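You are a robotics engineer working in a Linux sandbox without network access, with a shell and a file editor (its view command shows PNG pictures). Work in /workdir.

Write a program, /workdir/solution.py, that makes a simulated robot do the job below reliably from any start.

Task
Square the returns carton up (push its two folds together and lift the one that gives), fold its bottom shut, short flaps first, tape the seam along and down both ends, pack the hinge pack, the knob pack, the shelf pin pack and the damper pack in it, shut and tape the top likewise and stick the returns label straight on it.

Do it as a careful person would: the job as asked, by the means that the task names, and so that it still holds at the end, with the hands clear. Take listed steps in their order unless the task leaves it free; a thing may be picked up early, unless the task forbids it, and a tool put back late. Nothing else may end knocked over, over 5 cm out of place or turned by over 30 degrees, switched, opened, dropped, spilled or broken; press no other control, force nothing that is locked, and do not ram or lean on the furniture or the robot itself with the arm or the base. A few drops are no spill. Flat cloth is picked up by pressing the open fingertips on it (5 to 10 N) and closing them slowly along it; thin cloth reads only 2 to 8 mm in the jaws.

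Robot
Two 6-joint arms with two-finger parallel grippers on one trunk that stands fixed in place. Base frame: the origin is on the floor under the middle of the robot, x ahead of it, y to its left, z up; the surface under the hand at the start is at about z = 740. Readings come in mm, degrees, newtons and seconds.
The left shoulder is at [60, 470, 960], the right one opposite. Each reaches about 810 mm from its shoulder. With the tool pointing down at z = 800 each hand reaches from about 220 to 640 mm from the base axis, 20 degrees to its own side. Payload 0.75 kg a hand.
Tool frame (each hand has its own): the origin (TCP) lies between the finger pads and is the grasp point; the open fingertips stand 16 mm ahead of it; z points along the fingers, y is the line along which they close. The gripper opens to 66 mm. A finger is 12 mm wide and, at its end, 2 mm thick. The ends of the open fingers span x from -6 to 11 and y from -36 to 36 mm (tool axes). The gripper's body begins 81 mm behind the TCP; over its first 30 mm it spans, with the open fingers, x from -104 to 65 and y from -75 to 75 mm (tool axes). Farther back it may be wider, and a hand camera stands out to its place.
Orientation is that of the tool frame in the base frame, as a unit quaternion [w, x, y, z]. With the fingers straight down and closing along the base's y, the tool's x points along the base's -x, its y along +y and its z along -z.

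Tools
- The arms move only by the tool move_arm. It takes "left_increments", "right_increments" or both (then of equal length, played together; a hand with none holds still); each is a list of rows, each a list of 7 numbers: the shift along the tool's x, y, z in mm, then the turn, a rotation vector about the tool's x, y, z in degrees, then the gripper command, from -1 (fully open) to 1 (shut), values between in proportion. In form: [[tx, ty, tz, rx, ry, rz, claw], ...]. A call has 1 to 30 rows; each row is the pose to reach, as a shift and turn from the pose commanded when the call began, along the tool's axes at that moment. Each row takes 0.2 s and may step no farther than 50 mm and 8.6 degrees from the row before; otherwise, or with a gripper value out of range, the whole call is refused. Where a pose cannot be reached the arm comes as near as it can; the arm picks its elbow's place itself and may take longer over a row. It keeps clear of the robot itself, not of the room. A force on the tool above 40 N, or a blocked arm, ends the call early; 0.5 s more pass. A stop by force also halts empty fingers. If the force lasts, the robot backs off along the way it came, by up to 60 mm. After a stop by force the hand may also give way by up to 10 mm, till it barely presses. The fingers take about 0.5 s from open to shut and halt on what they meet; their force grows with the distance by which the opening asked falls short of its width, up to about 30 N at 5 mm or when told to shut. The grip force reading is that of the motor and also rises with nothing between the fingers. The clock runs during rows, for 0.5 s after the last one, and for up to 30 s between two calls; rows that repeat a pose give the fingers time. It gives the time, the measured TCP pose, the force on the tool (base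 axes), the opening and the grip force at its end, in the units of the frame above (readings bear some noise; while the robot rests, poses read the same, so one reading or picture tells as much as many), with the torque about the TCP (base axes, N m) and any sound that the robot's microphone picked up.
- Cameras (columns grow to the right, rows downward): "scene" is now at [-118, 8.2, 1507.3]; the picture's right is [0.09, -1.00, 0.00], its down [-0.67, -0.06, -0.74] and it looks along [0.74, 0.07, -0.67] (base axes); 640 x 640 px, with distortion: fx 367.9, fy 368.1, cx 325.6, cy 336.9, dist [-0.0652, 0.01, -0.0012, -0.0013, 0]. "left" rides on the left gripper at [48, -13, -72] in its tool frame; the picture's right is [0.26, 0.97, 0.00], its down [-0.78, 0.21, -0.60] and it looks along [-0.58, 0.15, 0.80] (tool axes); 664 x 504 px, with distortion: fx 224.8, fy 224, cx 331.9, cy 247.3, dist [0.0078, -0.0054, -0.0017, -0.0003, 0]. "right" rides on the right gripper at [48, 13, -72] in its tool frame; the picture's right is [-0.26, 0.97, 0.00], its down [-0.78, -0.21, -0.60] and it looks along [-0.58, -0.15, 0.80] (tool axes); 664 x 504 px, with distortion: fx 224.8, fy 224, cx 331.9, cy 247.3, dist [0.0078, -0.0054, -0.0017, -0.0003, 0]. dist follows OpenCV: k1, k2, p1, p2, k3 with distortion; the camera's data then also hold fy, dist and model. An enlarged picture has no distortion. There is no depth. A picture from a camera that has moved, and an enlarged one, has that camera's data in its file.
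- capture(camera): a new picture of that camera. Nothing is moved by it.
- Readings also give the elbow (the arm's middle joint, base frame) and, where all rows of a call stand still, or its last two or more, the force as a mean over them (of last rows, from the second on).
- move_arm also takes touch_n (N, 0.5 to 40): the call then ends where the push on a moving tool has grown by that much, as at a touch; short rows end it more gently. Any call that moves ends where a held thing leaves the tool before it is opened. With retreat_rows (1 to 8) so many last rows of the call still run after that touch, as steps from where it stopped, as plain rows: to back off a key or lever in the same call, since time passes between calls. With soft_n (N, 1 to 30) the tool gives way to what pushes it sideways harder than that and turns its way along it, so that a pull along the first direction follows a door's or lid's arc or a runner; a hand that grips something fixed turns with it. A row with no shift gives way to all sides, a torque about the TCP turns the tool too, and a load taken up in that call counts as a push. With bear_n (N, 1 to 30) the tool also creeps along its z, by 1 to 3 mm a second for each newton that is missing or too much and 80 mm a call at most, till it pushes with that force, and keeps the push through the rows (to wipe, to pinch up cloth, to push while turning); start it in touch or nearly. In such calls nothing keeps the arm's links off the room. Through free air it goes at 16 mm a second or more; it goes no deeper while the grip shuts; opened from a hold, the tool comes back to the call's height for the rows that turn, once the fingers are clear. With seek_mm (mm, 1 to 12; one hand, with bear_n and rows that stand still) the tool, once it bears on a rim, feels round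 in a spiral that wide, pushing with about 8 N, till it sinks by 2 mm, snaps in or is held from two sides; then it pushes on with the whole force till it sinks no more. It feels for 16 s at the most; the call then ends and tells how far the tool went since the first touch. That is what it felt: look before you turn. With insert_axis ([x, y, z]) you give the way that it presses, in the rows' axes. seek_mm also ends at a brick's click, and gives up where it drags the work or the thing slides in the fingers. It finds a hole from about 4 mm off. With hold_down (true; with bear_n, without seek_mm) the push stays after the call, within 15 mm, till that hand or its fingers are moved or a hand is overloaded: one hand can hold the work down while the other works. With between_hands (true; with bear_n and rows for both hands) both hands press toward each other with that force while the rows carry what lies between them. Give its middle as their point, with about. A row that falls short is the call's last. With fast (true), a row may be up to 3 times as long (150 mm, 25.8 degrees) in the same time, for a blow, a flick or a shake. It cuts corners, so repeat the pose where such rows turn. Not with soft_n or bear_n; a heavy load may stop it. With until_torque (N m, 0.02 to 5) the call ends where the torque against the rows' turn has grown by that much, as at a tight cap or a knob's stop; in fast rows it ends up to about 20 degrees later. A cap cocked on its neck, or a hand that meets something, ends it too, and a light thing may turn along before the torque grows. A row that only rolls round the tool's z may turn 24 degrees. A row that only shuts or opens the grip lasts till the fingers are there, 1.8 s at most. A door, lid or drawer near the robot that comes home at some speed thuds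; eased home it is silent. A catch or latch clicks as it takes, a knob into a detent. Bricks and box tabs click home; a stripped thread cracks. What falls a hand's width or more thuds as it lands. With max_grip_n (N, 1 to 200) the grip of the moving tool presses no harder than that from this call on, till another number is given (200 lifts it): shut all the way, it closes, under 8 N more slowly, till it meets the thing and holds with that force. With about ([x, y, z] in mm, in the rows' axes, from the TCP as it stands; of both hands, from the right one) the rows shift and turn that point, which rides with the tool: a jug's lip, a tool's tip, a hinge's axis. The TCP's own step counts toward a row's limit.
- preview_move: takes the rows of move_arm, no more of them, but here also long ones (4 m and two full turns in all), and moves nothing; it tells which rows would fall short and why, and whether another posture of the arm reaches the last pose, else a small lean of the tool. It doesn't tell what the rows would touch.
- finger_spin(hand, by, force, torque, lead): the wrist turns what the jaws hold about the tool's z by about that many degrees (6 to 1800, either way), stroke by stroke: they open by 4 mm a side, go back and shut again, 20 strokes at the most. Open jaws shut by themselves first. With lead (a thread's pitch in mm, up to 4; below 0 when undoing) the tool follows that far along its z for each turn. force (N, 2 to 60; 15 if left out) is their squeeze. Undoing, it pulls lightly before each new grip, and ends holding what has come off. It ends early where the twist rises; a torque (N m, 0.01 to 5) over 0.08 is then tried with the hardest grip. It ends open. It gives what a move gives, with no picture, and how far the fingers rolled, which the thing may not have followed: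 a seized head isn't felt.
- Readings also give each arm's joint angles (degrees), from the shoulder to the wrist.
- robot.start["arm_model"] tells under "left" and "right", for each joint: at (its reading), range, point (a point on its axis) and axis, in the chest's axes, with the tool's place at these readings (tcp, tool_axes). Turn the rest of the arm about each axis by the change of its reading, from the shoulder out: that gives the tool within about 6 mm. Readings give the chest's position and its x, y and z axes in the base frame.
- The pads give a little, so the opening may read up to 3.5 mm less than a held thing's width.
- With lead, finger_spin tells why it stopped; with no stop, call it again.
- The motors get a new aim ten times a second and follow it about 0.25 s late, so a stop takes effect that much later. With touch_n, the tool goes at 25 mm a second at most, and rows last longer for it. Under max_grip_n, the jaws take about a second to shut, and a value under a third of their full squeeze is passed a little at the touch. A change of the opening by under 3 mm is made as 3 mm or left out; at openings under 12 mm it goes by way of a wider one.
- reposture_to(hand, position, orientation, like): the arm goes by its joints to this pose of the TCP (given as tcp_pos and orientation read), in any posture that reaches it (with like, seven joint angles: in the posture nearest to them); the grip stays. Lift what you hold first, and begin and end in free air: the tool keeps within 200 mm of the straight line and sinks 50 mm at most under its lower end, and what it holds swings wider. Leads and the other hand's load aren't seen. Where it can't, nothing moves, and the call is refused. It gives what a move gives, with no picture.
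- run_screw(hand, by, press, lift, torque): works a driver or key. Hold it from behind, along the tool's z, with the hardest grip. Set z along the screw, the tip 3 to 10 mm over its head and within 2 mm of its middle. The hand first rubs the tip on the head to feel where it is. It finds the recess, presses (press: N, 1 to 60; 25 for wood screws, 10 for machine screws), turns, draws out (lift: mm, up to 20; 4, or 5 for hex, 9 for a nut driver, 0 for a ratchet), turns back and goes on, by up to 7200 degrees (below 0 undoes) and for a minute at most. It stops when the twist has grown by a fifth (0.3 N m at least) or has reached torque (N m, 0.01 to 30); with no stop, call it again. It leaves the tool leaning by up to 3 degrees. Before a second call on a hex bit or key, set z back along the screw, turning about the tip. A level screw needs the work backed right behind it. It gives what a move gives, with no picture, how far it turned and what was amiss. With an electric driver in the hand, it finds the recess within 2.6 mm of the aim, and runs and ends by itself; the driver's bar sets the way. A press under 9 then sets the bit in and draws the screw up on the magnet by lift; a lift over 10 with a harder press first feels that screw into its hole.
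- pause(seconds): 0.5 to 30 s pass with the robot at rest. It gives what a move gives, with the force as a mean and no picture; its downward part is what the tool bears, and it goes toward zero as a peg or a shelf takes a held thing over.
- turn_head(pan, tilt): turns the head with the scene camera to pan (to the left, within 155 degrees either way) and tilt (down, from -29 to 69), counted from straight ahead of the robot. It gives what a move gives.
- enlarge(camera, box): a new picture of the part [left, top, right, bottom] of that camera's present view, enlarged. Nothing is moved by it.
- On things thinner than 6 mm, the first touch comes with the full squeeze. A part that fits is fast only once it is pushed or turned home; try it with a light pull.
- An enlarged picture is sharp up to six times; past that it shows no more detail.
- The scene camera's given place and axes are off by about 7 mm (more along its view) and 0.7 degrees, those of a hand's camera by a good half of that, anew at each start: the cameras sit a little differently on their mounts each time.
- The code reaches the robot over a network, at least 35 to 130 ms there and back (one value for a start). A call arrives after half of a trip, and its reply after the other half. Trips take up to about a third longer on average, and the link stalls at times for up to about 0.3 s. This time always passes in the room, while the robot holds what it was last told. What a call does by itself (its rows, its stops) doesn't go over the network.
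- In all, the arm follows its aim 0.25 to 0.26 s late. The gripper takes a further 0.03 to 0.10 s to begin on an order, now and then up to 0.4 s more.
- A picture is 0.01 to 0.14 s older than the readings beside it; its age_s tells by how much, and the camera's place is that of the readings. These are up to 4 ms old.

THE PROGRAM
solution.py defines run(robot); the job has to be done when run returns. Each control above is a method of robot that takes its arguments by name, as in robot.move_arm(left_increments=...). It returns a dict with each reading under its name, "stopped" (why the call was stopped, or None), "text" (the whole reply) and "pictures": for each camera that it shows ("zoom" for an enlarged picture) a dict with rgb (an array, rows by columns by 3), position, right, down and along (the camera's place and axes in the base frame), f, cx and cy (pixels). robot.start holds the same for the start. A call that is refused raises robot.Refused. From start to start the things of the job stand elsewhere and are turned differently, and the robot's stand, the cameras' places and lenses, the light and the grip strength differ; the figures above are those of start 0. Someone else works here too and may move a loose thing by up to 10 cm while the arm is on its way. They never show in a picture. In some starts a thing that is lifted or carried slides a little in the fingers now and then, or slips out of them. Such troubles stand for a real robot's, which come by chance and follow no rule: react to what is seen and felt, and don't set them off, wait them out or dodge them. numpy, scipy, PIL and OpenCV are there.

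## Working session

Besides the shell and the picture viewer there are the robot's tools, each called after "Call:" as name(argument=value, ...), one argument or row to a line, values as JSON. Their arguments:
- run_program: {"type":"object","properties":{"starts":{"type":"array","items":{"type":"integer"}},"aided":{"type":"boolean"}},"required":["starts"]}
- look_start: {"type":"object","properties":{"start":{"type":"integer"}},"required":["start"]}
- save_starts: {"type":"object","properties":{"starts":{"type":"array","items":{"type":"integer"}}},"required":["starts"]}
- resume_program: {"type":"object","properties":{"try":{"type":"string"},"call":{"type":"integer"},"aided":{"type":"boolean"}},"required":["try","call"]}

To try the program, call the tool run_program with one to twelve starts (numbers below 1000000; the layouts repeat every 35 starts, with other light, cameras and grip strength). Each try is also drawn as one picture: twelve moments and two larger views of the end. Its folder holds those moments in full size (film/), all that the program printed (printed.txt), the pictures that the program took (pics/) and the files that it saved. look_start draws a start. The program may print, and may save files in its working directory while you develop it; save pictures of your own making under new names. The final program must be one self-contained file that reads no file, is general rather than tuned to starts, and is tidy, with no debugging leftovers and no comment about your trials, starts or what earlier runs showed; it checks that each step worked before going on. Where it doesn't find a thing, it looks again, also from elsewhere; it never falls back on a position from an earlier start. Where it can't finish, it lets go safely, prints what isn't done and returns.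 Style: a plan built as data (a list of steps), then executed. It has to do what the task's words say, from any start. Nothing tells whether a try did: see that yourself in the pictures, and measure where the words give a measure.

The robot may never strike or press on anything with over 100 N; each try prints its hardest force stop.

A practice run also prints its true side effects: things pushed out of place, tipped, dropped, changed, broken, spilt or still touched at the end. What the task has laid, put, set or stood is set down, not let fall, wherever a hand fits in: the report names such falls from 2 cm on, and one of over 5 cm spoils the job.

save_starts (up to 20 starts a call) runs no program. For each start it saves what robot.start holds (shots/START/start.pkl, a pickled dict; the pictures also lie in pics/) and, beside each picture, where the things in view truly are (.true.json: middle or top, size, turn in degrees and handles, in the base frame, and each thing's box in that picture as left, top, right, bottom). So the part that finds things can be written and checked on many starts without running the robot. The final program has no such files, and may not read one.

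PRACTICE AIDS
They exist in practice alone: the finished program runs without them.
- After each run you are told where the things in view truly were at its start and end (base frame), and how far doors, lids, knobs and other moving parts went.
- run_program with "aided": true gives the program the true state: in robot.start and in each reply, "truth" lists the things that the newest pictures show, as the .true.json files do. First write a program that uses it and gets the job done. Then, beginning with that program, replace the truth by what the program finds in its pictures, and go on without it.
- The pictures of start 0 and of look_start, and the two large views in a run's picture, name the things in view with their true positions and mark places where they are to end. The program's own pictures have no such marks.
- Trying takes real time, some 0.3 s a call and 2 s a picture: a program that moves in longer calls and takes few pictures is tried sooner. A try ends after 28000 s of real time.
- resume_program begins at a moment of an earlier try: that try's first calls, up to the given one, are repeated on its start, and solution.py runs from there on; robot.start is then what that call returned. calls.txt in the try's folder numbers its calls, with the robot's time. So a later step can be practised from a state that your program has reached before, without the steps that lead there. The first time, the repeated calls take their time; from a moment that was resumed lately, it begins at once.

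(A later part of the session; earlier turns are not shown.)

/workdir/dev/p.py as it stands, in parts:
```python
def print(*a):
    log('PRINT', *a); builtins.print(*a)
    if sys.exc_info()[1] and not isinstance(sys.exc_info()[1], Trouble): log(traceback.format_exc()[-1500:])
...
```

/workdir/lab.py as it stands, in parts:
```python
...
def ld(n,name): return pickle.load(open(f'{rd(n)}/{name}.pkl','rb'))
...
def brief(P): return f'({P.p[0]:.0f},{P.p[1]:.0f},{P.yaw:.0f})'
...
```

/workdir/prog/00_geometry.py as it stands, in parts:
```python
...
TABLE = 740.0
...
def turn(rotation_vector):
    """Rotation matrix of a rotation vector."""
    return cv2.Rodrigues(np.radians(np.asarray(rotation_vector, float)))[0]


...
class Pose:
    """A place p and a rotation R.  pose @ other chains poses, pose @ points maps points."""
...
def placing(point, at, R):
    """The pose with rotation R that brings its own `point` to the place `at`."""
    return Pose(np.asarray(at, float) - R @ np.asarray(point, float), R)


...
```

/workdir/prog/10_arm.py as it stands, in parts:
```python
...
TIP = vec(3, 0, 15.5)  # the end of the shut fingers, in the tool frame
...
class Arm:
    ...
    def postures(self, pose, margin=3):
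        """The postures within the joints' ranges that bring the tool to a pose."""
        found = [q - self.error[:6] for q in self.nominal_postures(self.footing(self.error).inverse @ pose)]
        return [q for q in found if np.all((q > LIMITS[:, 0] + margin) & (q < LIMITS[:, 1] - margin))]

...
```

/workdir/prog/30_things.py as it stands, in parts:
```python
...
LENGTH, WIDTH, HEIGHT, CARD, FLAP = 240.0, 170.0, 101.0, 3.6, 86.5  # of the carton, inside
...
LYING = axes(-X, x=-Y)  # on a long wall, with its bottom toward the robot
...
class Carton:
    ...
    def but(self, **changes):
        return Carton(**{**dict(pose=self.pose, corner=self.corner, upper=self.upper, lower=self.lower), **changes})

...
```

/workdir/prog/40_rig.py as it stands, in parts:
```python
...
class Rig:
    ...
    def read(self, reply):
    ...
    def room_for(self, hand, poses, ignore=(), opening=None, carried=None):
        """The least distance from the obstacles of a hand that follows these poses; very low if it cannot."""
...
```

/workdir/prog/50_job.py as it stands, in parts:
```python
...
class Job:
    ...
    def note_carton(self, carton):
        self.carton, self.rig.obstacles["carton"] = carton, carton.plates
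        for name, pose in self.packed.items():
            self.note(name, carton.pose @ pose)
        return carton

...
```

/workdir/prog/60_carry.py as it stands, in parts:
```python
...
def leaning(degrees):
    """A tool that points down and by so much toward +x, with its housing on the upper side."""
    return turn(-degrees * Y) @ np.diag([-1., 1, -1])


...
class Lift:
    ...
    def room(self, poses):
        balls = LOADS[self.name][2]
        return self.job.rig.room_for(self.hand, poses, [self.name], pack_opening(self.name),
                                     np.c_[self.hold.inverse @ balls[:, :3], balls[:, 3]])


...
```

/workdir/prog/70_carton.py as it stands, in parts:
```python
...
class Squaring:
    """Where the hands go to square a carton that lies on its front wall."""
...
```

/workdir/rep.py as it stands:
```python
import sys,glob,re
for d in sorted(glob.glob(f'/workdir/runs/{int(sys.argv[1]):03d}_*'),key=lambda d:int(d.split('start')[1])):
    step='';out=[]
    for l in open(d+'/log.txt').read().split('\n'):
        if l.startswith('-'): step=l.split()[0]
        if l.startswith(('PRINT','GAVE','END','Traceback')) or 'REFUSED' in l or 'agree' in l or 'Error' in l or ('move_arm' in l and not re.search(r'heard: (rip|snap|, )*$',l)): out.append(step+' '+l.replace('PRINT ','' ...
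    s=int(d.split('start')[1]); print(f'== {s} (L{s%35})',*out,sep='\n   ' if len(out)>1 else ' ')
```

Call:
run_program(
  starts=[168,169,170,171,172,173,174,140,142,144,146,147],
)

```text
start 168: the program ran to its end; ended at 1112 s after 479 calls; force stops 0; side effects: none; picture: runs/068_start168/film.png
truly, at the start (base frame, mm): returns carton middle [381.0, -181.0, 742.0], turned -98.0 degrees; hinge pack middle [318.0, 40.0, 759.0], turned -96.0 degrees; returns carton inside top [337.0, -175.0, 828.0], turned -98.0 degrees; knob pack middle [310.0, 256.0, 758.0], turned -170.0 degrees; shelf pin pack middle [402.0, 102.0, 755.0], turned 119.0 degrees; damper pack middle [421.0, 275.0, 756.0], turned 84.0 degrees; returns label middle [545.0, 149.0, 815.0], turned -90.0 degrees; returns carton left bottom flap middle [297.0, -135.0, 749.0], turned to 0.0 degrees (shut 90.0, open 0.0); returns carton left wall middle [386.0, -146.0, 749.0], turned to 2.0 degrees (shut 90.0, open 0.0); returns carton front bottom flap middle [288.0, -169.0, 742.0], turned to 0.0 degrees (shut 90.0, open 0.0); returns carton left top flap middle [475.0, -158.0, 749.0], turned to 0.0 degrees (shut 90.0, open 0.0); returns carton front top flap middle [474.0, -194.0, 742.0], turned to 0.0 degrees (shut 90.0, open 0.0); returns carton back bottom flap middle [266.0, -337.0, 752.0], turned to 0.0 degrees (shut 90.0, open 0.0); returns carton back wall middle [359.0, -350.0, 752.0], turned to 178.0 degrees (shut 90.0, open 0.0); returns carton back top flap middle [452.0, -362.0, 752.0], turned to 0.0 degrees (shut 90.0, open 0.0); label feeder middle [571.0, 149.0, 777.0], turned -90.0 degrees
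truly, at the end (base frame, mm): returns carton middle [440.0, -72.0, 792.0], turned -36.0 degrees; returns label middle [418.0, -108.0, 845.0], turned -124.0 degrees; red tape gun middle [421.0, -576.0, 769.0], turned 10.0 degrees; returns carton back top flap middle [368.0, -182.0, 843.0], turned to 90.1 degrees (shut 90.0, open 0.0); returns carton right top flap middle [454.0, -192.0, 839.0], turned to 90.0 degrees (shut 90.0, open 0.0); returns carton back wall middle [343.0, -217.0, 792.0], turned to 92.3 degrees (shut 90.0, open 0.0); returns carton right wall middle [490.0, -216.0, 792.0], turned to 87.7 degrees (shut 90.0, open 0.0)
truly, parts that move: returns carton left bottom flap turns from 90 (shut) to 0 (open) degrees: 0 at the start, -0.1 to 103.4 on the way, 89.7 at the end; returns carton left wall turns from 90 (shut) to 0 (open) degrees: 2 at the start, 2 to 116.8 on the way, 87.7 at the end; returns carton front bottom flap turns from 90 (shut) to 0 (open) degrees: 0 at the start, -1.5 to 90.3 on the way, 90 at the end; returns carton left top flap turns from 90 (shut) to 0 (open) degrees: 0 at the start, 0 to 104.3 on the way, 90 at the end; returns carton front top flap turns from 90 (shut) to 0 (open) degrees: 0 at the start, 0 to 90.3 on the way, 90.3 at the end; returns carton back bottom flap turns from 90 (shut) to 0 (open) degrees: 0 at the start, -1.5 to 90.3 on the way, 90 at the end; returns carton back wall turns from 90 (shut) to 0 (open) degrees: 178 at the start, 63.2 to 178 on the way, 92.3 at the end; returns carton back top flap turns from 90 (shut) to 0 (open) degrees: 0 at the start, -1.9 to 90.3 on the way, 90.1 at the end

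start 169: the program ran to its end; ended at 1085 s after 469 calls; force stops 0; side effects: none; picture: runs/068_start169/film.png
truly, at the start (base frame, mm): returns carton middle [400.0, -115.0, 742.0], turned -90.0 degrees; hinge pack middle [295.0, 90.0, 759.0], turned -91.0 degrees; returns carton inside top [355.0, -115.0, 828.0], turned -90.0 degrees; knob pack middle [295.0, 238.0, 758.0], turned -103.0 degrees; shelf pin pack middle [424.0, 91.0, 755.0], turned 153.0 degrees; damper pack middle [402.0, 208.0, 756.0], turned 90.0 degrees; returns label middle [545.0, 130.0, 815.0], turned -90.0 degrees; returns carton left bottom flap middle [310.0, -80.0, 749.0], turned to 0.0 degrees (shut 90.0, open 0.0); returns carton front bottom flap middle [306.0, -115.0, 742.0], turned to 0.0 degrees (shut 90.0, open 0.0); returns carton left wall middle [400.0, -80.0, 749.0], turned to 2.0 degrees (shut 90.0, open 0.0); returns carton back bottom flap middle [306.0, -285.0, 752.0], turned to 0.0 degrees (shut 90.0, open 0.0); returns carton back wall middle [400.0, -285.0, 752.0], turned to 178.0 degrees (shut 90.0, open 0.0); returns carton left top flap middle [490.0, -80.0, 749.0], turned to 0.0 degrees (shut 90.0, open 0.0); returns carton front top flap middle [494.0, -115.0, 742.0], turned to 0.0 degrees (shut 90.0, open 0.0); returns carton back top flap middle [494.0, -285.0, 752.0], turned to 0.0 degrees (shut 90.0, open 0.0); label feeder middle [571.0, 130.0, 777.0], turned -90.0 degrees
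truly, at the end (base frame, mm): returns carton middle [439.0, -69.0, 792.0], turned -34.0 degrees; returns label middle [420.0, -105.0, 845.0], turned -123.0 degrees; red tape gun middle [418.0, -577.0, 769.0], turned 10.0 degrees; returns carton back top flap middle [371.0, -180.0, 843.0], turned to 90.1 degrees (shut 90.0, open 0.0); returns carton right top flap middle [457.0, -188.0, 839.0], turned to 90.0 degrees (shut 90.0, open 0.0); returns carton back wall middle [347.0, -216.0, 792.0], turned to 92.3 degrees (shut 90.0, open 0.0); returns carton right wall middle [494.0, -211.0, 792.0], turned to 87.7 degrees (shut 90.0, open 0.0)
truly, parts that move: returns carton left bottom flap turns from 90 (shut) to 0 (open) degrees: 0 at the start, 0 to 103.2 on the way, 89.7 at the end; returns carton front bottom flap turns from 90 (shut) to 0 (open) degrees: 0 at the start, -0.5 to 90.3 on the way, 90 at the end; returns carton left wall turns from 90 (shut) to 0 (open) degrees: 2 at the start, 2 to 118.7 on the way, 87.7 at the end; returns carton back bottom flap turns from 90 (shut) to 0 (open) degrees: 0 at the start, -0.5 to 90.3 on the way, 90 at the end; returns carton back wall turns from 90 (shut) to 0 (open) degrees: 178 at the start, 61.3 to 178 on the way, 92.3 at the end; returns carton left top flap turns from 90 (shut) to 0 (open) degrees: 0 at the start, 0 to 104.5 on the way, 90 at the end; returns carton front top flap turns from 90 (shut) to 0 (open) degrees: 0 at the start, 0 to 90.3 on the way, 90.3 at the end; returns carton back top flap turns from 90 (shut) to 0 (open) degrees: 0 at the start, -2.2 to 90.3 on the way, 90.1 at the end

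start 170: the program ran to its end; ended at 1213 s after 506 calls; force stops 0; side effects: none; picture: runs/068_start170/film.png
truly, at the start (base frame, mm): returns carton middle [368.0, -171.0, 742.0], turned -85.0 degrees; hinge pack middle [262.0, 49.0, 759.0], turned -95.0 degrees; returns carton inside top [323.0, -175.0, 828.0], turned -85.0 degrees; knob pack middle [352.0, 274.0, 758.0], turned -83.0 degrees; shelf pin pack middle [346.0, 58.0, 755.0], turned -92.0 degrees; damper pack middle [429.0, 166.0, 756.0], turned 87.0 degrees; returns label middle [539.0, 176.0, 815.0], turned -114.0 degrees; returns carton left wall middle [365.0, -136.0, 749.0], turned to 2.0 degrees (shut 90.0, open 0.0); returns carton front bottom flap middle [274.0, -179.0, 742.0], turned to 0.0 degrees (shut 90.0, open 0.0); returns carton left bottom flap middle [275.0, -144.0, 749.0], turned to 0.0 degrees (shut 90.0, open 0.0); returns carton back wall middle [382.0, -341.0, 752.0], turned to 178.0 degrees (shut 90.0, open 0.0); returns carton back bottom flap middle [288.0, -348.0, 752.0], turned to 0.0 degrees (shut 90.0, open 0.0); returns carton left top flap middle [454.0, -129.0, 749.0], turned to 0.0 degrees (shut 90.0, open 0.0); returns carton front top flap middle [461.0, -164.0, 742.0], turned to 0.0 degrees (shut 90.0, open 0.0); label feeder middle [563.0, 165.0, 777.0], turned -114.0 degrees; returns carton back top flap middle [475.0, -333.0, 752.0], turned to 0.0 degrees (shut 90.0, open 0.0)
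truly, at the end (base frame, mm): returns carton middle [424.0, -67.0, 792.0], turned -34.0 degrees; returns label middle [405.0, -107.0, 845.0], turned -124.0 degrees; red tape gun middle [429.0, -623.0, 769.0], turned 11.0 degrees; returns carton back top flap middle [357.0, -179.0, 843.0], turned to 90.2 degrees (shut 90.0, open 0.0); returns carton right top flap middle [443.0, -186.0, 839.0], turned to 90.0 degrees (shut 90.0, open 0.0); returns carton back wall middle [332.0, -215.0, 792.0], turned to 92.3 degrees (shut 90.0, open 0.0); returns carton right wall middle [479.0, -209.0, 792.0], turned to 87.7 degrees (shut 90.0, open 0.0)
truly, parts that move: returns carton left wall turns from 90 (shut) to 0 (open) degrees: 2 at the start, 2 to 117.3 on the way, 87.7 at the end; returns carton front bottom flap turns from 90 (shut) to 0 (open) degrees: 0 at the start, -1.4 to 90.3 on the way, 90 at the end; returns carton left bottom flap turns from 90 (shut) to 0 (open) degrees: 0 at the start, 0 to 105 on the way, 89.7 at the end; returns carton back wall turns from 90 (shut) to 0 (open) degrees: 178 at the start, 62.7 to 178 on the way, 92.3 at the end; returns carton back bottom flap turns from 90 (shut) to 0 (open) degrees: 0 at the start, -1.3 to 90.3 on the way, 90 at the end; returns carton left top flap turns from 90 (shut) to 0 (open) degrees: 0 at the start, 0 to 104.8 on the way, 90 at the end; returns carton front top flap turns from 90 (shut) to 0 (open) degrees: 0 at the start, -0.4 to 90.3 on the way, 90.3 at the end; returns carton back top flap turns from 90 (shut) to 0 (open) degrees: 0 at the start, -2 to 90.3 on the way, 90.2 at the end
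make room for the carton: the shelf pin pack has been moved

start 171: the program ran to its end; ended at 1179 s after 487 calls; force stops 0; side effects: none; picture: runs/068_start171/film.png
truly, at the start (base frame, mm): hinge pack middle [347.0, 21.0, 759.0], turned 30.0 degrees; returns carton inside top [424.0, -193.0, 828.0], turned -95.0 degrees; knob pack middle [339.0, 150.0, 758.0], turned -42.0 degrees; shelf pin pack middle [514.0, 6.0, 755.0], turned 106.0 degrees; damper pack middle [518.0, 191.0, 756.0], turned 31.0 degrees; returns label middle [595.0, 80.0, 815.0], turned -90.0 degrees; returns carton front bottom flap middle [375.0, -188.0, 742.0], turned to 0.0 degrees (shut 90.0, open 0.0); returns carton left bottom flap middle [382.0, -153.0, 749.0], turned to 0.0 degrees (shut 90.0, open 0.0); returns carton back bottom flap middle [360.0, -357.0, 752.0], turned to 0.0 degrees (shut 90.0, open 0.0); returns carton left wall middle [472.0, -162.0, 749.0], turned to 2.0 degrees (shut 90.0, open 0.0); returns carton back wall middle [453.0, -366.0, 752.0], turned to 178.0 degrees (shut 90.0, open 0.0); returns carton right bottom flap middle [360.0, -393.0, 745.0], turned to -0.0 degrees (shut 90.0, open 0.0); returns carton left top flap middle [561.0, -170.0, 749.0], turned to 0.0 degrees (shut 90.0, open 0.0); returns carton front top flap middle [562.0, -205.0, 742.0], turned to 0.0 degrees (shut 90.0, open 0.0); returns carton back top flap middle [546.0, -375.0, 752.0], turned to 0.0 degrees (shut 90.0, open 0.0)
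truly, at the end (base frame, mm): returns carton middle [443.0, -75.0, 792.0], turned -35.0 degrees; returns label middle [420.0, -114.0, 845.0], turned -125.0 degrees; returns carton back top flap middle [374.0, -186.0, 843.0], turned to 90.1 degrees (shut 90.0, open 0.0); red tape gun middle [471.0, -626.0, 769.0], turned 11.0 degrees; returns carton right top flap middle [460.0, -194.0, 839.0], turned to 90.0 degrees (shut 90.0, open 0.0); returns carton back wall middle [349.0, -221.0, 792.0], turned to 92.3 degrees (shut 90.0, open 0.0); returns carton right wall middle [496.0, -218.0, 792.0], turned to 87.7 degrees (shut 90.0, open 0.0)
truly, parts that move: returns carton front bottom flap turns from 90 (shut) to 0 (open) degrees: 0 at the start, -0.8 to 90.3 on the way, 90 at the end; returns carton left bottom flap turns from 90 (shut) to 0 (open) degrees: 0 at the start, 0 to 103.8 on the way, 89.7 at the end; returns carton back bottom flap turns from 90 (shut) to 0 (open) degrees: 0 at the start, -0.6 to 90.3 on the way, 90 at the end; returns carton left wall turns from 90 (shut) to 0 (open) degrees: 2 at the start, 2 to 118.4 on the way, 87.7 at the end; returns carton back wall turns from 90 (shut) to 0 (open) degrees: 178 at the start, 61.6 to 178 on the way, 92.3 at the end; returns carton right bottom flap turns from 90 (shut) to 0 (open) degrees: -0 at the start, -0 to 103.1 on the way, 89.7 at the end; returns carton left top flap turns from 90 (shut) to 0 (open) degrees: 0 at the start, 0 to 104.4 on the way, 90 at the end; returns carton front top flap turns from 90 (shut) to 0 (open) degrees: 0 at the start, 0 to 90.3 on the way, 90.3 at the end

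start 172: the program ran to its end; ended at 1152 s after 497 calls; force stops 0; side effects: none; picture: runs/068_start172/film.png
truly, at the start (base frame, mm): returns carton middle [417.0, -116.0, 742.0], turned -89.0 degrees; hinge pack middle [323.0, 102.0, 759.0], turned 80.0 degrees; returns carton inside top [373.0, -117.0, 828.0], turned -89.0 degrees; knob pack middle [364.0, 217.0, 758.0], turned 134.0 degrees; shelf pin pack middle [469.0, 60.0, 755.0], turned -168.0 degrees; damper pack middle [481.0, 312.0, 756.0], turned -155.0 degrees; returns label middle [604.0, 20.0, 815.0], turned -115.0 degrees; returns carton left wall middle [417.0, -81.0, 749.0], turned to 2.0 degrees (shut 90.0, open 0.0); returns carton back wall middle [419.0, -286.0, 752.0], turned to 178.0 degrees (shut 90.0, open 0.0); returns carton front bottom flap middle [323.0, -117.0, 742.0], turned to 0.0 degrees (shut 90.0, open 0.0); returns carton left bottom flap middle [327.0, -82.0, 749.0], turned to 0.0 degrees (shut 90.0, open 0.0); returns carton front top flap middle [511.0, -115.0, 742.0], turned to 0.0 degrees (shut 90.0, open 0.0); returns carton back bottom flap middle [325.0, -287.0, 752.0], turned to 0.0 degrees (shut 90.0, open 0.0); returns carton left top flap middle [507.0, -80.0, 749.0], turned to 0.0 degrees (shut 90.0, open 0.0); returns carton back top flap middle [513.0, -285.0, 752.0], turned to 0.0 degrees (shut 90.0, open 0.0); label feeder middle [628.0, 9.0, 777.0], turned -115.0 degrees
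truly, at the end (base frame, mm): returns carton middle [447.0, -71.0, 792.0], turned -34.0 degrees; returns label middle [426.0, -107.0, 845.0], turned -123.0 degrees; red tape gun middle [426.0, -575.0, 769.0], turned 10.0 degrees; returns carton back top flap middle [380.0, -183.0, 843.0], turned to 90.2 degrees (shut 90.0, open 0.0); returns carton right top flap middle [466.0, -190.0, 839.0], turned to 90.0 degrees (shut 90.0, open 0.0); returns carton back wall middle [356.0, -219.0, 792.0], turned to 92.3 degrees (shut 90.0, open 0.0); returns carton right wall middle [502.0, -213.0, 792.0], turned to 87.7 degrees (shut 90.0, open 0.0)
truly, parts that move: returns carton left wall turns from 90 (shut) to 0 (open) degrees: 2 at the start, 2 to 116.8 on the way, 87.7 at the end; returns carton back wall turns from 90 (shut) to 0 (open) degrees: 178 at the start, 63.2 to 178 on the way, 92.3 at the end; returns carton front bottom flap turns from 90 (shut) to 0 (open) degrees: 0 at the start, -1.2 to 90.3 on the way, 90 at the end; returns carton left bottom flap turns from 90 (shut) to 0 (open) degrees: 0 at the start, 0 to 103.1 on the way, 89.7 at the end; returns carton front top flap turns from 90 (shut) to 0 (open) degrees: 0 at the start, -0.1 to 90.3 on the way, 90.3 at the end; returns carton back bottom flap turns from 90 (shut) to 0 (open) degrees: 0 at the start, -1.3 to 90.3 on the way, 90 at the end; returns carton left top flap turns from 90 (shut) to 0 (open) degrees: 0 at the start, 0 to 104.5 on the way, 90 at the end; returns carton back top flap turns from 90 (shut) to 0 (open) degrees: 0 at the start, -2 to 90.3 on the way, 90.2 at the end
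pack the shelf pin pack: a move ended early (stopped in row 5 (left hand): the held thing left the tool; the commanded pose is now the measured one)

start 173: the program ran to its end; ended at 1230 s after 539 calls; force stops 0; side effects: none; picture: runs/068_start173/film.png
truly, at the start (base frame, mm): returns carton middle [403.0, -218.0, 742.0], turned -68.0 degrees; hinge pack middle [344.0, -32.0, 759.0], turned 173.0 degrees; returns carton inside top [362.0, -235.0, 828.0], turned -68.0 degrees; knob pack middle [329.0, 117.0, 758.0], turned 101.0 degrees; shelf pin pack middle [493.0, 2.0, 755.0], turned -88.0 degrees; damper pack middle [485.0, 171.0, 756.0], turned -42.0 degrees; returns label middle [597.0, 97.0, 815.0], turned -73.0 degrees; returns carton back wall middle [468.0, -376.0, 752.0], turned to 178.0 degrees (shut 90.0, open 0.0); returns carton back top flap middle [555.0, -340.0, 752.0], turned to 0.0 degrees (shut 90.0, open 0.0); returns carton back bottom flap middle [381.0, -411.0, 752.0], turned to 0.0 degrees (shut 90.0, open 0.0); returns carton left wall middle [390.0, -186.0, 749.0], turned to 2.0 degrees (shut 90.0, open 0.0); returns carton front top flap middle [490.0, -183.0, 742.0], turned to 0.0 degrees (shut 90.0, open 0.0); returns carton front bottom flap middle [317.0, -254.0, 742.0], turned to 0.0 degrees (shut 90.0, open 0.0); returns carton left top flap middle [473.0, -152.0, 749.0], turned to 0.0 degrees (shut 90.0, open 0.0); returns carton left bottom flap middle [307.0, -220.0, 749.0], turned to 0.0 degrees (shut 90.0, open 0.0); carton leaflet middle [792.0, -226.0, 873.0], turned -77.0 degrees
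truly, at the end (base frame, mm): returns carton middle [443.0, -66.0, 792.0], turned -34.0 degrees; returns label middle [423.0, -101.0, 845.0], turned -122.0 degrees; returns carton back top flap middle [375.0, -177.0, 843.0], turned to 90.1 degrees (shut 90.0, open 0.0); returns carton right top flap middle [461.0, -185.0, 839.0], turned to 90.0 degrees (shut 90.0, open 0.0); returns carton back wall middle [351.0, -213.0, 792.0], turned to 92.2 degrees (shut 90.0, open 0.0); red tape gun middle [479.0, -679.0, 769.0], turned 10.0 degrees; returns carton right wall middle [497.0, -208.0, 792.0], turned to 87.8 degrees (shut 90.0, open 0.0)
truly, parts that move: returns carton back wall turns from 90 (shut) to 0 (open) degrees: 178 at the start, 61.9 to 178 on the way, 92.2 at the end; returns carton back top flap turns from 90 (shut) to 0 (open) degrees: 0 at the start, -1.3 to 90.3 on the way, 90.1 at the end; returns carton back bottom flap turns from 90 (shut) to 0 (open) degrees: 0 at the start, -1.5 to 90.3 on the way, 90 at the end; returns carton left wall turns from 90 (shut) to 0 (open) degrees: 2 at the start, 2 to 118.1 on the way, 87.8 at the end; returns carton front top flap turns from 90 (shut) to 0 (open) degrees: 0 at the start, 0 to 90.3 on the way, 90.3 at the end; returns carton front bottom flap turns from 90 (shut) to 0 (open) degrees: 0 at the start, -1.2 to 90.3 on the way, 90 at the end; returns carton left top flap turns from 90 (shut) to 0 (open) degrees: 0 at the start, 0 to 104.6 on the way, 90 at the end; returns carton left bottom flap turns from 90 (shut) to 0 (open) degrees: 0 at the start, 0 to 103.4 on the way, 89.7 at the end
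pack the knob pack: the knob pack has been moved

start 174: the program ran to its end; ended at 1150 s after 509 calls; force stops 0; side effects: none; picture: runs/068_start174/film.png
truly, at the start (base frame, mm): returns carton middle [400.0, -165.0, 742.0], turned -90.0 degrees; hinge pack middle [295.0, 40.0, 759.0], turned -91.0 degrees; returns carton inside top [355.0, -165.0, 828.0], turned -90.0 degrees; knob pack middle [291.0, 195.0, 758.0], turned 118.0 degrees; shelf pin pack middle [383.0, 12.0, 755.0], turned 90.0 degrees; damper pack middle [412.0, 111.0, 756.0], turned -62.0 degrees; returns label middle [545.0, 80.0, 815.0], turned -90.0 degrees; returns carton back wall middle [400.0, -335.0, 752.0], turned to 178.0 degrees (shut 90.0, open 0.0); returns carton back bottom flap middle [306.0, -335.0, 752.0], turned to 0.0 degrees (shut 90.0, open 0.0); returns carton back top flap middle [494.0, -335.0, 752.0], turned to 0.0 degrees (shut 90.0, open 0.0); returns carton left wall middle [400.0, -130.0, 749.0], turned to 2.0 degrees (shut 90.0, open 0.0); returns carton front bottom flap middle [306.0, -165.0, 742.0], turned to 0.0 degrees (shut 90.0, open 0.0); returns carton left bottom flap middle [310.0, -130.0, 749.0], turned to 0.0 degrees (shut 90.0, open 0.0); returns carton front top flap middle [494.0, -165.0, 742.0], turned to 0.0 degrees (shut 90.0, open 0.0); returns carton left top flap middle [490.0, -130.0, 749.0], turned to 0.0 degrees (shut 90.0, open 0.0); label feeder middle [571.0, 80.0, 777.0], turned -90.0 degrees
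truly, at the end (base frame, mm): returns carton middle [441.0, -73.0, 792.0], turned -35.0 degrees; returns label middle [419.0, -108.0, 845.0], turned -123.0 degrees; red tape gun middle [418.0, -628.0, 769.0], turned 9.0 degrees; returns carton back top flap middle [372.0, -184.0, 843.0], turned to 90.2 degrees (shut 90.0, open 0.0); returns carton right top flap middle [458.0, -192.0, 839.0], turned to 90.0 degrees (shut 90.0, open 0.0); returns carton back wall middle [347.0, -219.0, 792.0], turned to 92.3 degrees (shut 90.0, open 0.0); returns carton right wall middle [494.0, -216.0, 792.0], turned to 87.7 degrees (shut 90.0, open 0.0)
truly, parts that move: returns carton back wall turns from 90 (shut) to 0 (open) degrees: 178 at the start, 60.2 to 178 on the way, 92.3 at the end; returns carton back bottom flap turns from 90 (shut) to 0 (open) degrees: 0 at the start, -1.4 to 90.3 on the way, 90 at the end; returns carton back top flap turns from 90 (shut) to 0 (open) degrees: 0 at the start, -1.8 to 90.3 on the way, 90.2 at the end; returns carton left wall turns from 90 (shut) to 0 (open) degrees: 2 at the start, 2 to 119.8 on the way, 87.7 at the end; returns carton front bottom flap turns from 90 (shut) to 0 (open) degrees: 0 at the start, -1.5 to 90.3 on the way, 90 at the end; returns carton left bottom flap turns from 90 (shut) to 0 (open) degrees: 0 at the start, 0 to 103.5 on the way, 89.7 at the end; returns carton front top flap turns from 90 (shut) to 0 (open) degrees: 0 at the start, 0 to 90.3 on the way, 90.3 at the end; returns carton left top flap turns from 90 (shut) to 0 (open) degrees: 0 at the start, 0 to 104.6 on the way, 90 at the end
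pack the knob pack: the knob pack has been moved

start 140: the program ran to its end; ended at 474 s after 301 calls; force stops 0; side effects: none; picture: runs/068_start140/film.png
truly, at the start (base frame, mm): returns carton middle [450.0, -65.0, 742.0], turned -90.0 degrees; hinge pack middle [348.0, 120.0, 759.0], turned -171.0 degrees; returns carton inside top [405.0, -65.0, 828.0], turned -90.0 degrees; knob pack middle [331.0, 227.0, 758.0], turned 142.0 degrees; shelf pin pack middle [495.0, 147.0, 755.0], turned -100.0 degrees; damper pack middle [528.0, 309.0, 756.0], turned 36.0 degrees; returns label middle [595.0, 180.0, 815.0], turned -90.0 degrees; returns carton front bottom flap middle [356.0, -65.0, 742.0], turned to 0.0 degrees (shut 90.0, open 0.0); returns carton left bottom flap middle [360.0, -30.0, 749.0], turned to 0.0 degrees (shut 90.0, open 0.0); returns carton back bottom flap middle [356.0, -235.0, 752.0], turned to 0.0 degrees (shut 90.0, open 0.0); returns carton left wall middle [450.0, -30.0, 749.0], turned to 2.0 degrees (shut 90.0, open 0.0); returns carton back wall middle [450.0, -235.0, 752.0], turned to 178.0 degrees (shut 90.0, open 0.0); label feeder middle [621.0, 180.0, 777.0], turned -90.0 degrees; returns carton left top flap middle [540.0, -30.0, 749.0], turned to 0.0 degrees (shut 90.0, open 0.0); returns carton front top flap middle [544.0, -65.0, 742.0], turned to 0.0 degrees (shut 90.0, open 0.0); returns carton back top flap middle [544.0, -235.0, 752.0], turned to 0.0 degrees (shut 90.0, open 0.0)
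truly, at the end (base frame, mm): returns carton middle [375.0, -112.0, 742.0], turned -83.0 degrees; hinge pack middle [444.0, 289.0, 759.0], turned 90.0 degrees; returns carton inside top [331.0, -118.0, 828.0], turned -83.0 degrees; knob pack middle [331.0, 227.0, 758.0], turned 142.0 degrees; shelf pin pack middle [355.0, 303.0, 755.0], turned 133.0 degrees; damper pack middle [528.0, 309.0, 756.0], turned 36.0 degrees; returns label middle [595.0, 180.0, 815.0], turned -90.0 degrees; red tape gun middle [474.0, -526.0, 769.0], turned 10.0 degrees; returns carton right bottom flap middle [311.0, -327.0, 745.0], turned to -0.0 degrees (shut 90.0, open 0.0); returns carton back bottom flap middle [303.0, -292.0, 752.0], turned to 0.0 degrees (shut 90.0, open 0.0); returns carton back wall middle [396.0, -281.0, 752.0], turned to 178.0 degrees (shut 90.0, open 0.0); returns carton back top flap middle [489.0, -269.0, 752.0], turned to 0.0 degrees (shut 90.0, open 0.0)
truly, parts that move: returns carton front bottom flap turns from 90 (shut) to 0 (open) degrees: 0 at the start, 0 to 0 on the way, 0 at the end; returns carton left bottom flap turns from 90 (shut) to 0 (open) degrees: 0 at the start, 0 to 0 on the way, 0 at the end; returns carton back bottom flap turns from 90 (shut) to 0 (open) degrees: 0 at the start, 0 to 0 on the way, 0 at the end; returns carton left wall turns from 90 (shut) to 0 (open) degrees: 2 at the start, 2 to 2 on the way, 2 at the end; returns carton back wall turns from 90 (shut) to 0 (open) degrees: 178 at the start, 178 to 178 on the way, 178 at the end; returns carton left top flap turns from 90 (shut) to 0 (open) degrees: 0 at the start, 0 to 0 on the way, 0 at the end; returns carton front top flap turns from 90 (shut) to 0 (open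) degrees: 0 at the start, 0 to 0 on the way, 0 at the end; returns carton back top flap turns from 90 (shut) to 0 (open) degrees: 0 at the start, 0 to 0 on the way, 0 at the end
draw the flat carton within reach: the flat carton does not come along
draw the flat carton within reach: the flat carton does not come along
draw the flat carton within reach: the flat carton does not come along
draw the flat carton within reach: the flat carton does not come along
draw the flat carton within reach: the flat carton does not come along
draw the flat carton within reach: the flat carton does not come along

start 142: the program ran to its end; ended at 1214 s after 522 calls; force stops 0; side effects: none; picture: runs/068_start142/film.png
truly, at the start (base frame, mm): returns carton middle [300.0, -183.0, 742.0], turned -96.0 degrees; hinge pack middle [283.0, 33.0, 759.0], turned -32.0 degrees; returns carton inside top [256.0, -178.0, 828.0], turned -96.0 degrees; knob pack middle [225.0, 182.0, 758.0], turned -178.0 degrees; shelf pin pack middle [531.0, -153.0, 755.0], turned 126.0 degrees; damper pack middle [367.0, 186.0, 756.0], turned 93.0 degrees; returns label middle [530.0, 114.0, 815.0], turned -72.0 degrees; returns carton front top flap middle [393.0, -193.0, 742.0], turned to 0.0 degrees (shut 90.0, open 0.0); returns carton left top flap middle [393.0, -157.0, 749.0], turned to 0.0 degrees (shut 90.0, open 0.0); returns carton back top flap middle [376.0, -362.0, 752.0], turned to 0.0 degrees (shut 90.0, open 0.0); returns carton left wall middle [303.0, -148.0, 749.0], turned to 2.0 degrees (shut 90.0, open 0.0); returns carton back wall middle [283.0, -352.0, 752.0], turned to 178.0 degrees (shut 90.0, open 0.0); label feeder middle [555.0, 122.0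, 777.0], turned -72.0 degrees; returns carton left bottom flap middle [214.0, -139.0, 749.0], turned to 0.0 degrees (shut 90.0, open 0.0); returns carton front bottom flap middle [207.0, -173.0, 742.0], turned to 0.0 degrees (shut 90.0, open 0.0); returns carton back bottom flap middle [189.0, -342.0, 752.0], turned to 0.0 degrees (shut 90.0, open 0.0)
truly, at the end (base frame, mm): returns carton middle [423.0, -68.0, 792.0], turned -35.0 degrees; returns label middle [403.0, -104.0, 845.0], turned -124.0 degrees; red tape gun middle [374.0, -626.0, 769.0], turned 10.0 degrees; returns carton back top flap middle [354.0, -179.0, 843.0], turned to 90.2 degrees (shut 90.0, open 0.0); returns carton right top flap middle [440.0, -188.0, 839.0], turned to 90.0 degrees (shut 90.0, open 0.0); returns carton back wall middle [329.0, -215.0, 792.0], turned to 92.3 degrees (shut 90.0, open 0.0); returns carton right wall middle [476.0, -211.0, 792.0], turned to 87.7 degrees (shut 90.0, open 0.0)
truly, parts that move: returns carton front top flap turns from 90 (shut) to 0 (open) degrees: 0 at the start, 0 to 90.3 on the way, 90.3 at the end; returns carton left top flap turns from 90 (shut) to 0 (open) degrees: 0 at the start, 0 to 104.2 on the way, 90 at the end; returns carton back top flap turns from 90 (shut) to 0 (open) degrees: 0 at the start, -2.1 to 90.3 on the way, 90.2 at the end; returns carton left wall turns from 90 (shut) to 0 (open) degrees: 2 at the start, 2 to 118.5 on the way, 87.7 at the end; returns carton back wall turns from 90 (shut) to 0 (open) degrees: 178 at the start, 61.5 to 178 on the way, 92.3 at the end; returns carton left bottom flap turns from 90 (shut) to 0 (open) degrees: 0 at the start, 0 to 103.6 on the way, 89.7 at the end; returns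 carton front bottom flap turns from 90 (shut) to 0 (open) degrees: 0 at the start, -0.9 to 90.3 on the way, 90 at the end; returns carton back bottom flap turns from 90 (shut) to 0 (open) degrees: 0 at the start, -0.9 to 90.3 on the way, 90 at the end
make room for the carton: the shelf pin pack has been moved
make room for the carton: a move ended early (stopped in row 17 (left hand): the held thing left the tool; the commanded pose is now the measured one)

start 144: the program ran to its end; ended at 1186 s after 507 calls; force stops 0; side effects: none; picture: runs/068_start144/film.png
truly, at the start (base frame, mm): returns carton middle [398.0, -188.0, 742.0], turned -62.0 degrees; hinge pack middle [335.0, 48.0, 759.0], turned -98.0 degrees; returns carton inside top [359.0, -209.0, 828.0], turned -62.0 degrees; knob pack middle [408.0, 293.0, 758.0], turned 26.0 degrees; shelf pin pack middle [337.0, 160.0, 755.0], turned 142.0 degrees; damper pack middle [439.0, 63.0, 756.0], turned 120.0 degrees; returns label middle [584.0, 176.0, 815.0], turned -85.0 degrees; returns carton back wall middle [477.0, -339.0, 752.0], turned to 178.0 degrees (shut 90.0, open 0.0); returns carton back bottom flap middle [394.0, -382.0, 752.0], turned to 0.0 degrees (shut 90.0, open 0.0); returns carton back top flap middle [560.0, -295.0, 752.0], turned to 0.0 degrees (shut 90.0, open 0.0); returns carton left wall middle [382.0, -157.0, 749.0], turned to 2.0 degrees (shut 90.0, open 0.0); returns carton front bottom flap middle [315.0, -232.0, 742.0], turned to 0.0 degrees (shut 90.0, open 0.0); returns carton front top flap middle [482.0, -145.0, 742.0], turned to 0.0 degrees (shut 90.0, open 0.0); returns carton left bottom flap middle [302.0, -199.0, 749.0], turned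 to 0.0 degrees (shut 90.0, open 0.0); returns carton left top flap middle [462.0, -116.0, 749.0], turned to 0.0 degrees (shut 90.0, open 0.0); red tape gun middle [474.0, -576.0, 769.0], turned 10.0 degrees
truly, at the end (base frame, mm): returns carton middle [446.0, -63.0, 792.0], turned -34.0 degrees; returns label middle [428.0, -103.0, 845.0], turned -123.0 degrees; red tape gun middle [478.0, -574.0, 769.0], turned 10.0 degrees; returns carton back top flap middle [378.0, -175.0, 843.0], turned to 90.2 degrees (shut 90.0, open 0.0); returns carton right top flap middle [464.0, -182.0, 839.0], turned to 90.0 degrees (shut 90.0, open 0.0); returns carton back wall middle [354.0, -210.0, 792.0], turned to 92.3 degrees (shut 90.0, open 0.0); returns carton right wall middle [501.0, -205.0, 792.0], turned to 87.7 degrees (shut 90.0, open 0.0)
truly, parts that move: returns carton back wall turns from 90 (shut) to 0 (open) degrees: 178 at the start, 61.3 to 178 on the way, 92.3 at the end; returns carton back bottom flap turns from 90 (shut) to 0 (open) degrees: 0 at the start, -1.4 to 90.3 on the way, 90 at the end; returns carton back top flap turns from 90 (shut) to 0 (open) degrees: 0 at the start, -1.8 to 90.3 on the way, 90.2 at the end; returns carton left wall turns from 90 (shut) to 0 (open) degrees: 2 at the start, 2 to 118.7 on the way, 87.7 at the end; returns carton front bottom flap turns from 90 (shut) to 0 (open) degrees: 0 at the start, -1.3 to 90.3 on the way, 90 at the end; returns carton front top flap turns from 90 (shut) to 0 (open) degrees: 0 at the start, 0 to 90.3 on the way, 90.3 at the end; returns carton left bottom flap turns from 90 (shut) to 0 (open) degrees: 0 at the start, 0 to 104.9 on the way, 89.7 at the end; returns carton left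 top flap turns from 90 (shut) to 0 (open) degrees: 0 at the start, 0 to 104.8 on the way, 90 at the end
pack the hinge pack: a move ended early (stopped in row 5 (left hand): the held thing left the tool; the commanded pose is now the measured one)

start 146: the program ran to its end; ended at 1086 s after 469 calls; force stops 0; side effects: none; picture: runs/068_start146/film.png
truly, at the start (base frame, mm): returns carton middle [411.0, -110.0, 742.0], turned -86.0 degrees; hinge pack middle [348.0, 120.0, 759.0], turned 22.0 degrees; returns carton inside top [367.0, -114.0, 828.0], turned -86.0 degrees; knob pack middle [330.0, 363.0, 758.0], turned -113.0 degrees; shelf pin pack middle [447.0, 108.0, 755.0], turned -79.0 degrees; damper pack middle [381.0, 261.0, 756.0], turned 89.0 degrees; returns label middle [553.0, 204.0, 815.0], turned -101.0 degrees; returns carton left bottom flap middle [319.0, -82.0, 749.0], turned to 0.0 degrees (shut 90.0, open 0.0); returns carton front bottom flap middle [318.0, -117.0, 742.0], turned to 0.0 degrees (shut 90.0, open 0.0); returns carton left wall middle [409.0, -75.0, 749.0], turned to 2.0 degrees (shut 90.0, open 0.0); returns carton left top flap middle [498.0, -68.0, 749.0], turned to 0.0 degrees (shut 90.0, open 0.0); returns carton front top flap middle [505.0, -103.0, 742.0], turned to 0.0 degrees (shut 90.0, open 0.0); label feeder middle [578.0, 199.0, 777.0], turned -101.0 degrees; returns carton back bottom flap middle [331.0, -287.0, 752.0], turned to 0.0 degrees (shut 90.0, open 0.0); returns carton back wall middle [424.0, -280.0, 752.0], turned to 178.0 degrees (shut 90.0, open 0.0); returns carton back top flap middle [518.0, -272.0, 752.0], turned to 0.0 degrees (shut 90.0, open 0.0)
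truly, at the end (base frame, mm): returns carton middle [446.0, -65.0, 792.0], turned -35.0 degrees; returns label middle [425.0, -103.0, 845.0], turned -124.0 degrees; red tape gun middle [470.0, -527.0, 769.0], turned 10.0 degrees; returns carton back top flap middle [377.0, -175.0, 843.0], turned to 90.2 degrees (shut 90.0, open 0.0); returns carton right top flap middle [463.0, -184.0, 839.0], turned to 90.0 degrees (shut 90.0, open 0.0); returns carton back wall middle [352.0, -211.0, 792.0], turned to 92.3 degrees (shut 90.0, open 0.0); returns carton right wall middle [499.0, -207.0, 792.0], turned to 87.7 degrees (shut 90.0, open 0.0)
truly, parts that move: returns carton left bottom flap turns from 90 (shut) to 0 (open) degrees: 0 at the start, 0 to 103.4 on the way, 89.7 at the end; returns carton front bottom flap turns from 90 (shut) to 0 (open) degrees: 0 at the start, -1.2 to 90.3 on the way, 90 at the end; returns carton left wall turns from 90 (shut) to 0 (open) degrees: 2 at the start, 2 to 118.5 on the way, 87.7 at the end; returns carton left top flap turns from 90 (shut) to 0 (open) degrees: 0 at the start, 0 to 104.5 on the way, 90 at the end; returns carton front top flap turns from 90 (shut) to 0 (open) degrees: 0 at the start, 0 to 90.3 on the way, 90.3 at the end; returns carton back bottom flap turns from 90 (shut) to 0 (open) degrees: 0 at the start, -1.3 to 90.3 on the way, 90 at the end; returns carton back wall turns from 90 (shut) to 0 (open) degrees: 178 at the start, 61.5 to 178 on the way, 92.3 at the end; returns carton back top flap turns from 90 (shut) to 0 (open) degrees: 0 at the start, -2.6 to 90.3 on the way, 90.2 at the end

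start 147: the program ran to its end; ended at 1153 s after 495 calls; force stops 0; side effects: none; picture: runs/068_start147/film.png
truly, at the start (base frame, mm): hinge pack middle [329.0, -5.0, 759.0], turned 177.0 degrees; returns carton inside top [475.0, -270.0, 828.0], turned -101.0 degrees; knob pack middle [449.0, 57.0, 758.0], turned 53.0 degrees; shelf pin pack middle [630.0, -104.0, 755.0], turned -97.0 degrees; damper pack middle [467.0, 166.0, 756.0], turned -93.0 degrees; returns label middle [595.0, 30.0, 815.0], turned -90.0 degrees; returns carton left bottom flap middle [437.0, -227.0, 749.0], turned to 0.0 degrees (shut 90.0, open 0.0); returns carton front bottom flap middle [427.0, -261.0, 742.0], turned to 0.0 degrees (shut 90.0, open 0.0); returns carton left wall middle [526.0, -244.0, 749.0], turned to 2.0 degrees (shut 90.0, open 0.0); returns carton back bottom flap middle [396.0, -428.0, 752.0], turned to 0.0 degrees (shut 90.0, open 0.0); returns carton back wall middle [488.0, -445.0, 752.0], turned to 178.0 degrees (shut 90.0, open 0.0); returns carton left top flap middle [614.0, -260.0, 749.0], turned to 0.0 degrees (shut 90.0, open 0.0); returns carton front top flap middle [612.0, -295.0, 742.0], turned to 0.0 degrees (shut 90.0, open 0.0)
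truly, at the end (base frame, mm): returns carton middle [448.0, -69.0, 792.0], turned -35.0 degrees; returns label middle [428.0, -104.0, 845.0], turned -123.0 degrees; returns carton back top flap middle [378.0, -179.0, 843.0], turned to 90.1 degrees (shut 90.0, open 0.0); returns carton right top flap middle [464.0, -189.0, 839.0], turned to 90.0 degrees (shut 90.0, open 0.0); returns carton back wall middle [353.0, -215.0, 792.0], turned to 92.3 degrees (shut 90.0, open 0.0); red tape gun middle [469.0, -680.0, 769.0], turned 9.0 degrees; returns carton right wall middle [500.0, -213.0, 792.0], turned to 87.7 degrees (shut 90.0, open 0.0)
truly, parts that move: returns carton left bottom flap turns from 90 (shut) to 0 (open) degrees: 0 at the start, 0 to 105.9 on the way, 89.7 at the end; returns carton front bottom flap turns from 90 (shut) to 0 (open) degrees: 0 at the start, -1.5 to 90.3 on the way, 90 at the end; returns carton left wall turns from 90 (shut) to 0 (open) degrees: 2 at the start, 2 to 117.4 on the way, 87.7 at the end; returns carton back bottom flap turns from 90 (shut) to 0 (open) degrees: 0 at the start, -1.5 to 90.3 on the way, 90 at the end; returns carton back wall turns from 90 (shut) to 0 (open) degrees: 178 at the start, 62.6 to 178 on the way, 92.3 at the end; returns carton left top flap turns from 90 (shut) to 0 (open) degrees: 0 at the start, 0 to 104.6 on the way, 90 at the end; returns carton front top flap turns from 90 (shut) to 0 (open) degrees: 0 at the start, 0 to 90.3 on the way, 90.3 at the end; returns carton back top flap turns from 90 (shut) to 0 (open) degrees: 0 at the start, -1.9 to 90.3 on the way, 90.1 at the end
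```

```bash
cd /workdir; python3 rep.py 068 | cut -c1-150 | grep -v "left the tool" ; sed -n 1,34p runs/068_start140/log.txt | cut -c1-180; cat > my/t.py <<'E'
exec(open('/workdir/lab.py').read())
J=ld((68,140),'mark_2')[1]
print({k:brief(v) for k,v in J.spots.items()})
middle = Pose(J.spots["turning"] @ (X * WIDTH / 2), LYING)
for y in range(36,-61,-12): print(int(middle.p[1]+y),[round(max(-99,Squaring(J.carton.but(pose=middle+(x,y,0))).room(J))) for x in range(-48,37,12)])
E
python3 my/t.py
```

```text
== 140 (L0)
   -2 draw the flat carton within reach: the flat carton does not come along
   -2 draw the flat carton within reach: the flat carton does not come along
   -2 draw the flat carton within reach: the flat carton does not come along
   -2 draw the flat carton within reach: the flat carton does not come along
   -2 draw the flat carton within reach: the flat carton does not come along
   -2 draw the flat carton within reach: the flat carton does not come along
   -2 GAVE UP
== 142 (L2)
   -1 make room for the carton: the shelf pin pack has been moved
   -24 END #522 t1214
== 144 (L4)
   -24 END #507 t1186
== 146 (L6) -24 END #469 t1086
== 147 (L7) -24 END #495 t1153
== 168 (L28) -24 END #479 t1112
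== 169 (L29)
   -10 #179 agree 0.86
   -22 #394 agree 0.84
   -24 END #469 t1085
== 170 (L30)
   -1 make room for the carton: the shelf pin pack has been moved
   -24 END #506 t1213
== 171 (L31) -24 END #487 t1179
== 172 (L32)
   -24 END #497 t1152
== 173 (L33)
   -14 pack the knob pack: the knob pack has been moved
   -24 END #539 t1230
== 174 (L34)
   -14 pack the knob pack: the knob pack has been moved
   -24 END #509 t1150
-0 look the table over #0 t0
  #40 carton (450,-150,-90) c3 [1,-0,1,0] None
  #40 hinge pack (348,120,9) None
  #40 knob pack (332,227,142) None
  #40 shelf pin pack (497,147,79) None
  #40 damper pack (531,310,36) None
  #40 tape gun (622,-553,10) None
  #40 label (598,180,0) None
  cal 20s head [ 7.4  2.3  3.6  0.2  0.1 -0.1] 
   left [ 0.6  0.  -0.2 -3.1  0.4 -1.7 -0.  -1.1  0.2  0.   0.  -0.3] [ 44.4 -16.2 -69.5] 
   right [ 0.1  0.2 -0.1 -2.   1.5 -1.4  1.   4.6  1.1 -0.3 -0.3  0.1] [ 52.6  12.7 -71.7]
-1 make room for the carton #40 t88
  #42 shelf pin pack (495,149,80) None
  #51 shelf pin pack (355,303,-47) None
  #53 hinge pack (348,121,9) None
  #61 hinge pack (444,290,-90) None
-2 draw the flat carton within reach #61 t154
  #62 carton (449,-151,-90) c3 [1,0,1,0] None
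  #66 feel right 1.6
  #69 carton (390,-194,-83) c3 [0,1,1,0] None
  #72 feel right 1.8
  #75 carton (384,-197,-83) c3 [1,1,1,0] None
  #78 feel right 1.5
  #81 carton (384,-197,-83) c3 [1,1,1,0] None
  #84 feel right 1.4
  #87 carton (384,-197,-83) c3 [1,1,1,0] None
  #90 feel right 1.6
PRINT draw the flat carton within reach: the flat carton does not come along
  #96 carton (384,-197,-83) c3 [0,2,1,0] None
  #97 tape gun (622,-554,10) None
  #98 hinge pack (446,290,90) None
  #99 knob pack (332,227,142) None
  #100 shelf pin pack (356,304,134) None
  #101 damper pack (530,309,36) None
{'bench': '(385,-32,-90)', 'turning': '(385,-110,-90)', 'taping': '(400,-138,-36)'}
-159 [15, 11, 9, 12, 17, 24, 32, 41]
-171 [17, 16, 14, 17, 23, 31, 39, 45]
-183 [17, 24, 22, 24, 29, 37, 43, 38]
-195 [17, 29, 32, 33, 38, 40, 32, 27]
-207 [17, 29, 41, 44, 40, 32, 23, 16]
-219 [17, 29, 41, 39, 32, 23, 15, -99]
-231 [17, 29, 29, 27, 25, 15, -99, -99]
-243 [17, 19, 17, 15, 13, -99, -99, -99]
-255 [9, 7, 5, -99, -99, -99, -99, -99]
```

```bash
cd /workdir && cat > my/t.py <<'E'
exec(open('/workdir/lab.py').read())
J=ld((68,140),'mark_2')[1]
J.note_carton(J.carton.but(pose=Pose((384,-197,0),turn(7*Z)@LYING)))
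def touch(pose, along, lean, head=None):
    tip = (*(pose @ (along * X))[:2], TABLE + 10 + along / 50 + lean / 12)
    return placing(TIP, tip, turn((-1.5 * lean if head is None else head) * Z) @ leaning(lean))
goal=Pose((385,-195,0),LYING); pose=J.carton.pose
for lean in (40,30,20,10):
  for along in (-100,-140,-165,-185):
    way=[touch(p,along,lean,-60) for p in (pose,goal)]
    print(lean,along, round(max(-99,J.rig.room_for('left',[way[0]+50*Z,*way],['carton','table'],30))), J.rig.left.postures(way[0])[:1], end=' | ')
  print()
print([(a,round(max(-99,Squaring(J.carton.but(pose=Pose((384,-197,0),turn(a*Z)@LYING))).room(J)))) for a in range(-20,21,4)])
E
python3 my/t.py; for d in runs/06[1578]_*; do awk '/^-2 /{f=1} /^-3 /{exit} f&&/carton \(/{printf "%s ", $3} f&&/feel/{printf "%s ", substr($3,1,1)}' $d/log.txt | cut -c1-140; echo; done | grep . | awk 'NF>3'
```

```text
40 -100 84 [array([60.6, 51.5, 75.9, -1.2, 12.4,  7.1])] | 40 -140 -99 [array([58.8, 46. , 87.9,  4.8,  5.8, -0.2])] | 40 -165 -99 [array([ 57.5,  43. ,  94.6,  25.5,   2.2, -21.8])] | 40 -185 -99 [array([  56.4,   40.9,   99.6,  106.4,    1.4, -103.6])] | 
30 -100 92 [array([60.5, 54.7, 64.4,  1.7, 30.6,  4.1])] | 30 -140 87 [array([58.8, 48.1, 78.4,  3.4, 23.2,  1.2])] | 30 -165 84 [array([57.6, 44.6, 85.8,  5.3, 19.3, -1.6])] | 30 -185 82 [array([56.6, 42.1, 91.3,  7.4, 16.4, -4.5])] | 
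20 -100 -99 [array([60.4, 61.5, 47.5,  2.5, 50.7,  3.3])] | 20 -140 97 [array([58.8, 52.6, 65.7,  3.2, 41.3,  1.4])] | 20 -165 94 [array([57.7, 48.4, 74.5,  3.9, 36.8, -0.2])] | 20 -185 92 [array([56.8, 45.4, 80.8,  4.5, 33.5, -1.6])] | 
10 -100 -99 [] | 10 -140 -99 [array([58.8, 60.6, 47.9,  3.2, 61.2,  1.4])] | 10 -165 104 [array([57.8, 54.7, 59.8,  3.4, 55.1,  0.3])] | 10 -185 102 [array([56.9, 50.9, 67.6,  3.6, 51.2, -0.7])] | 
[(-20, -99), (-16, -99), (-12, 25), (-8, 37), (-4, 45), (0, 39), (4, 35), (8, 34), (12, 25), (16, 14), (20, 3)]
(427,-349,-92) r (394,-253,-95) r (387,-238,-94) 
(416,-309,-64) r (374,-262,-68) l r (371,-251,-89) 
(288,-268,-96) r (360,-231,-116) l r (367,-233,-84) 
(377,-263,-79) l r (385,-244,-90) 
(459,-330,-61) r (407,-258,-60) l r (398,-245,-87) r (388,-235,-86) 
(502,-362,-101) r (409,-301,-115) r (373,-267,-117) r (361,-257,-118) r (359,-257,-118) r (359,-257,-118) (359,-257,-118) r (359,-257,-118) 
(478,-209,-99) l r (389,-228,-90) 
(402,-344,-77) r (363,-258,-79) l r (361,-258,-89) 
(388,-258,-83) l r (387,-239,-92) 
(390,-262,-76) l r (379,-246,-92) 
(500,-328,-82) r (376,-245,-75) l r (377,-250,-89) 
(343,-251,-75) l r (381,-243,-91) 
(402,-229,-78) l r (378,-247,-84) 
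(449,-151,-90) r (390,-194,-83) r (384,-197,-83) r (384,-197,-83) r (384,-197,-83) r (384,-197,-83) (384,-197,-83) r (384,-197,-83) r (384,-
(288,-270,-96) l r (378,-235,-91) 
(433,-265,-62) l r (395,-244,-87) 
(365,-264,-97) l r (373,-242,-89) 
(435,-299,-68) l r (386,-245,-92) 
```

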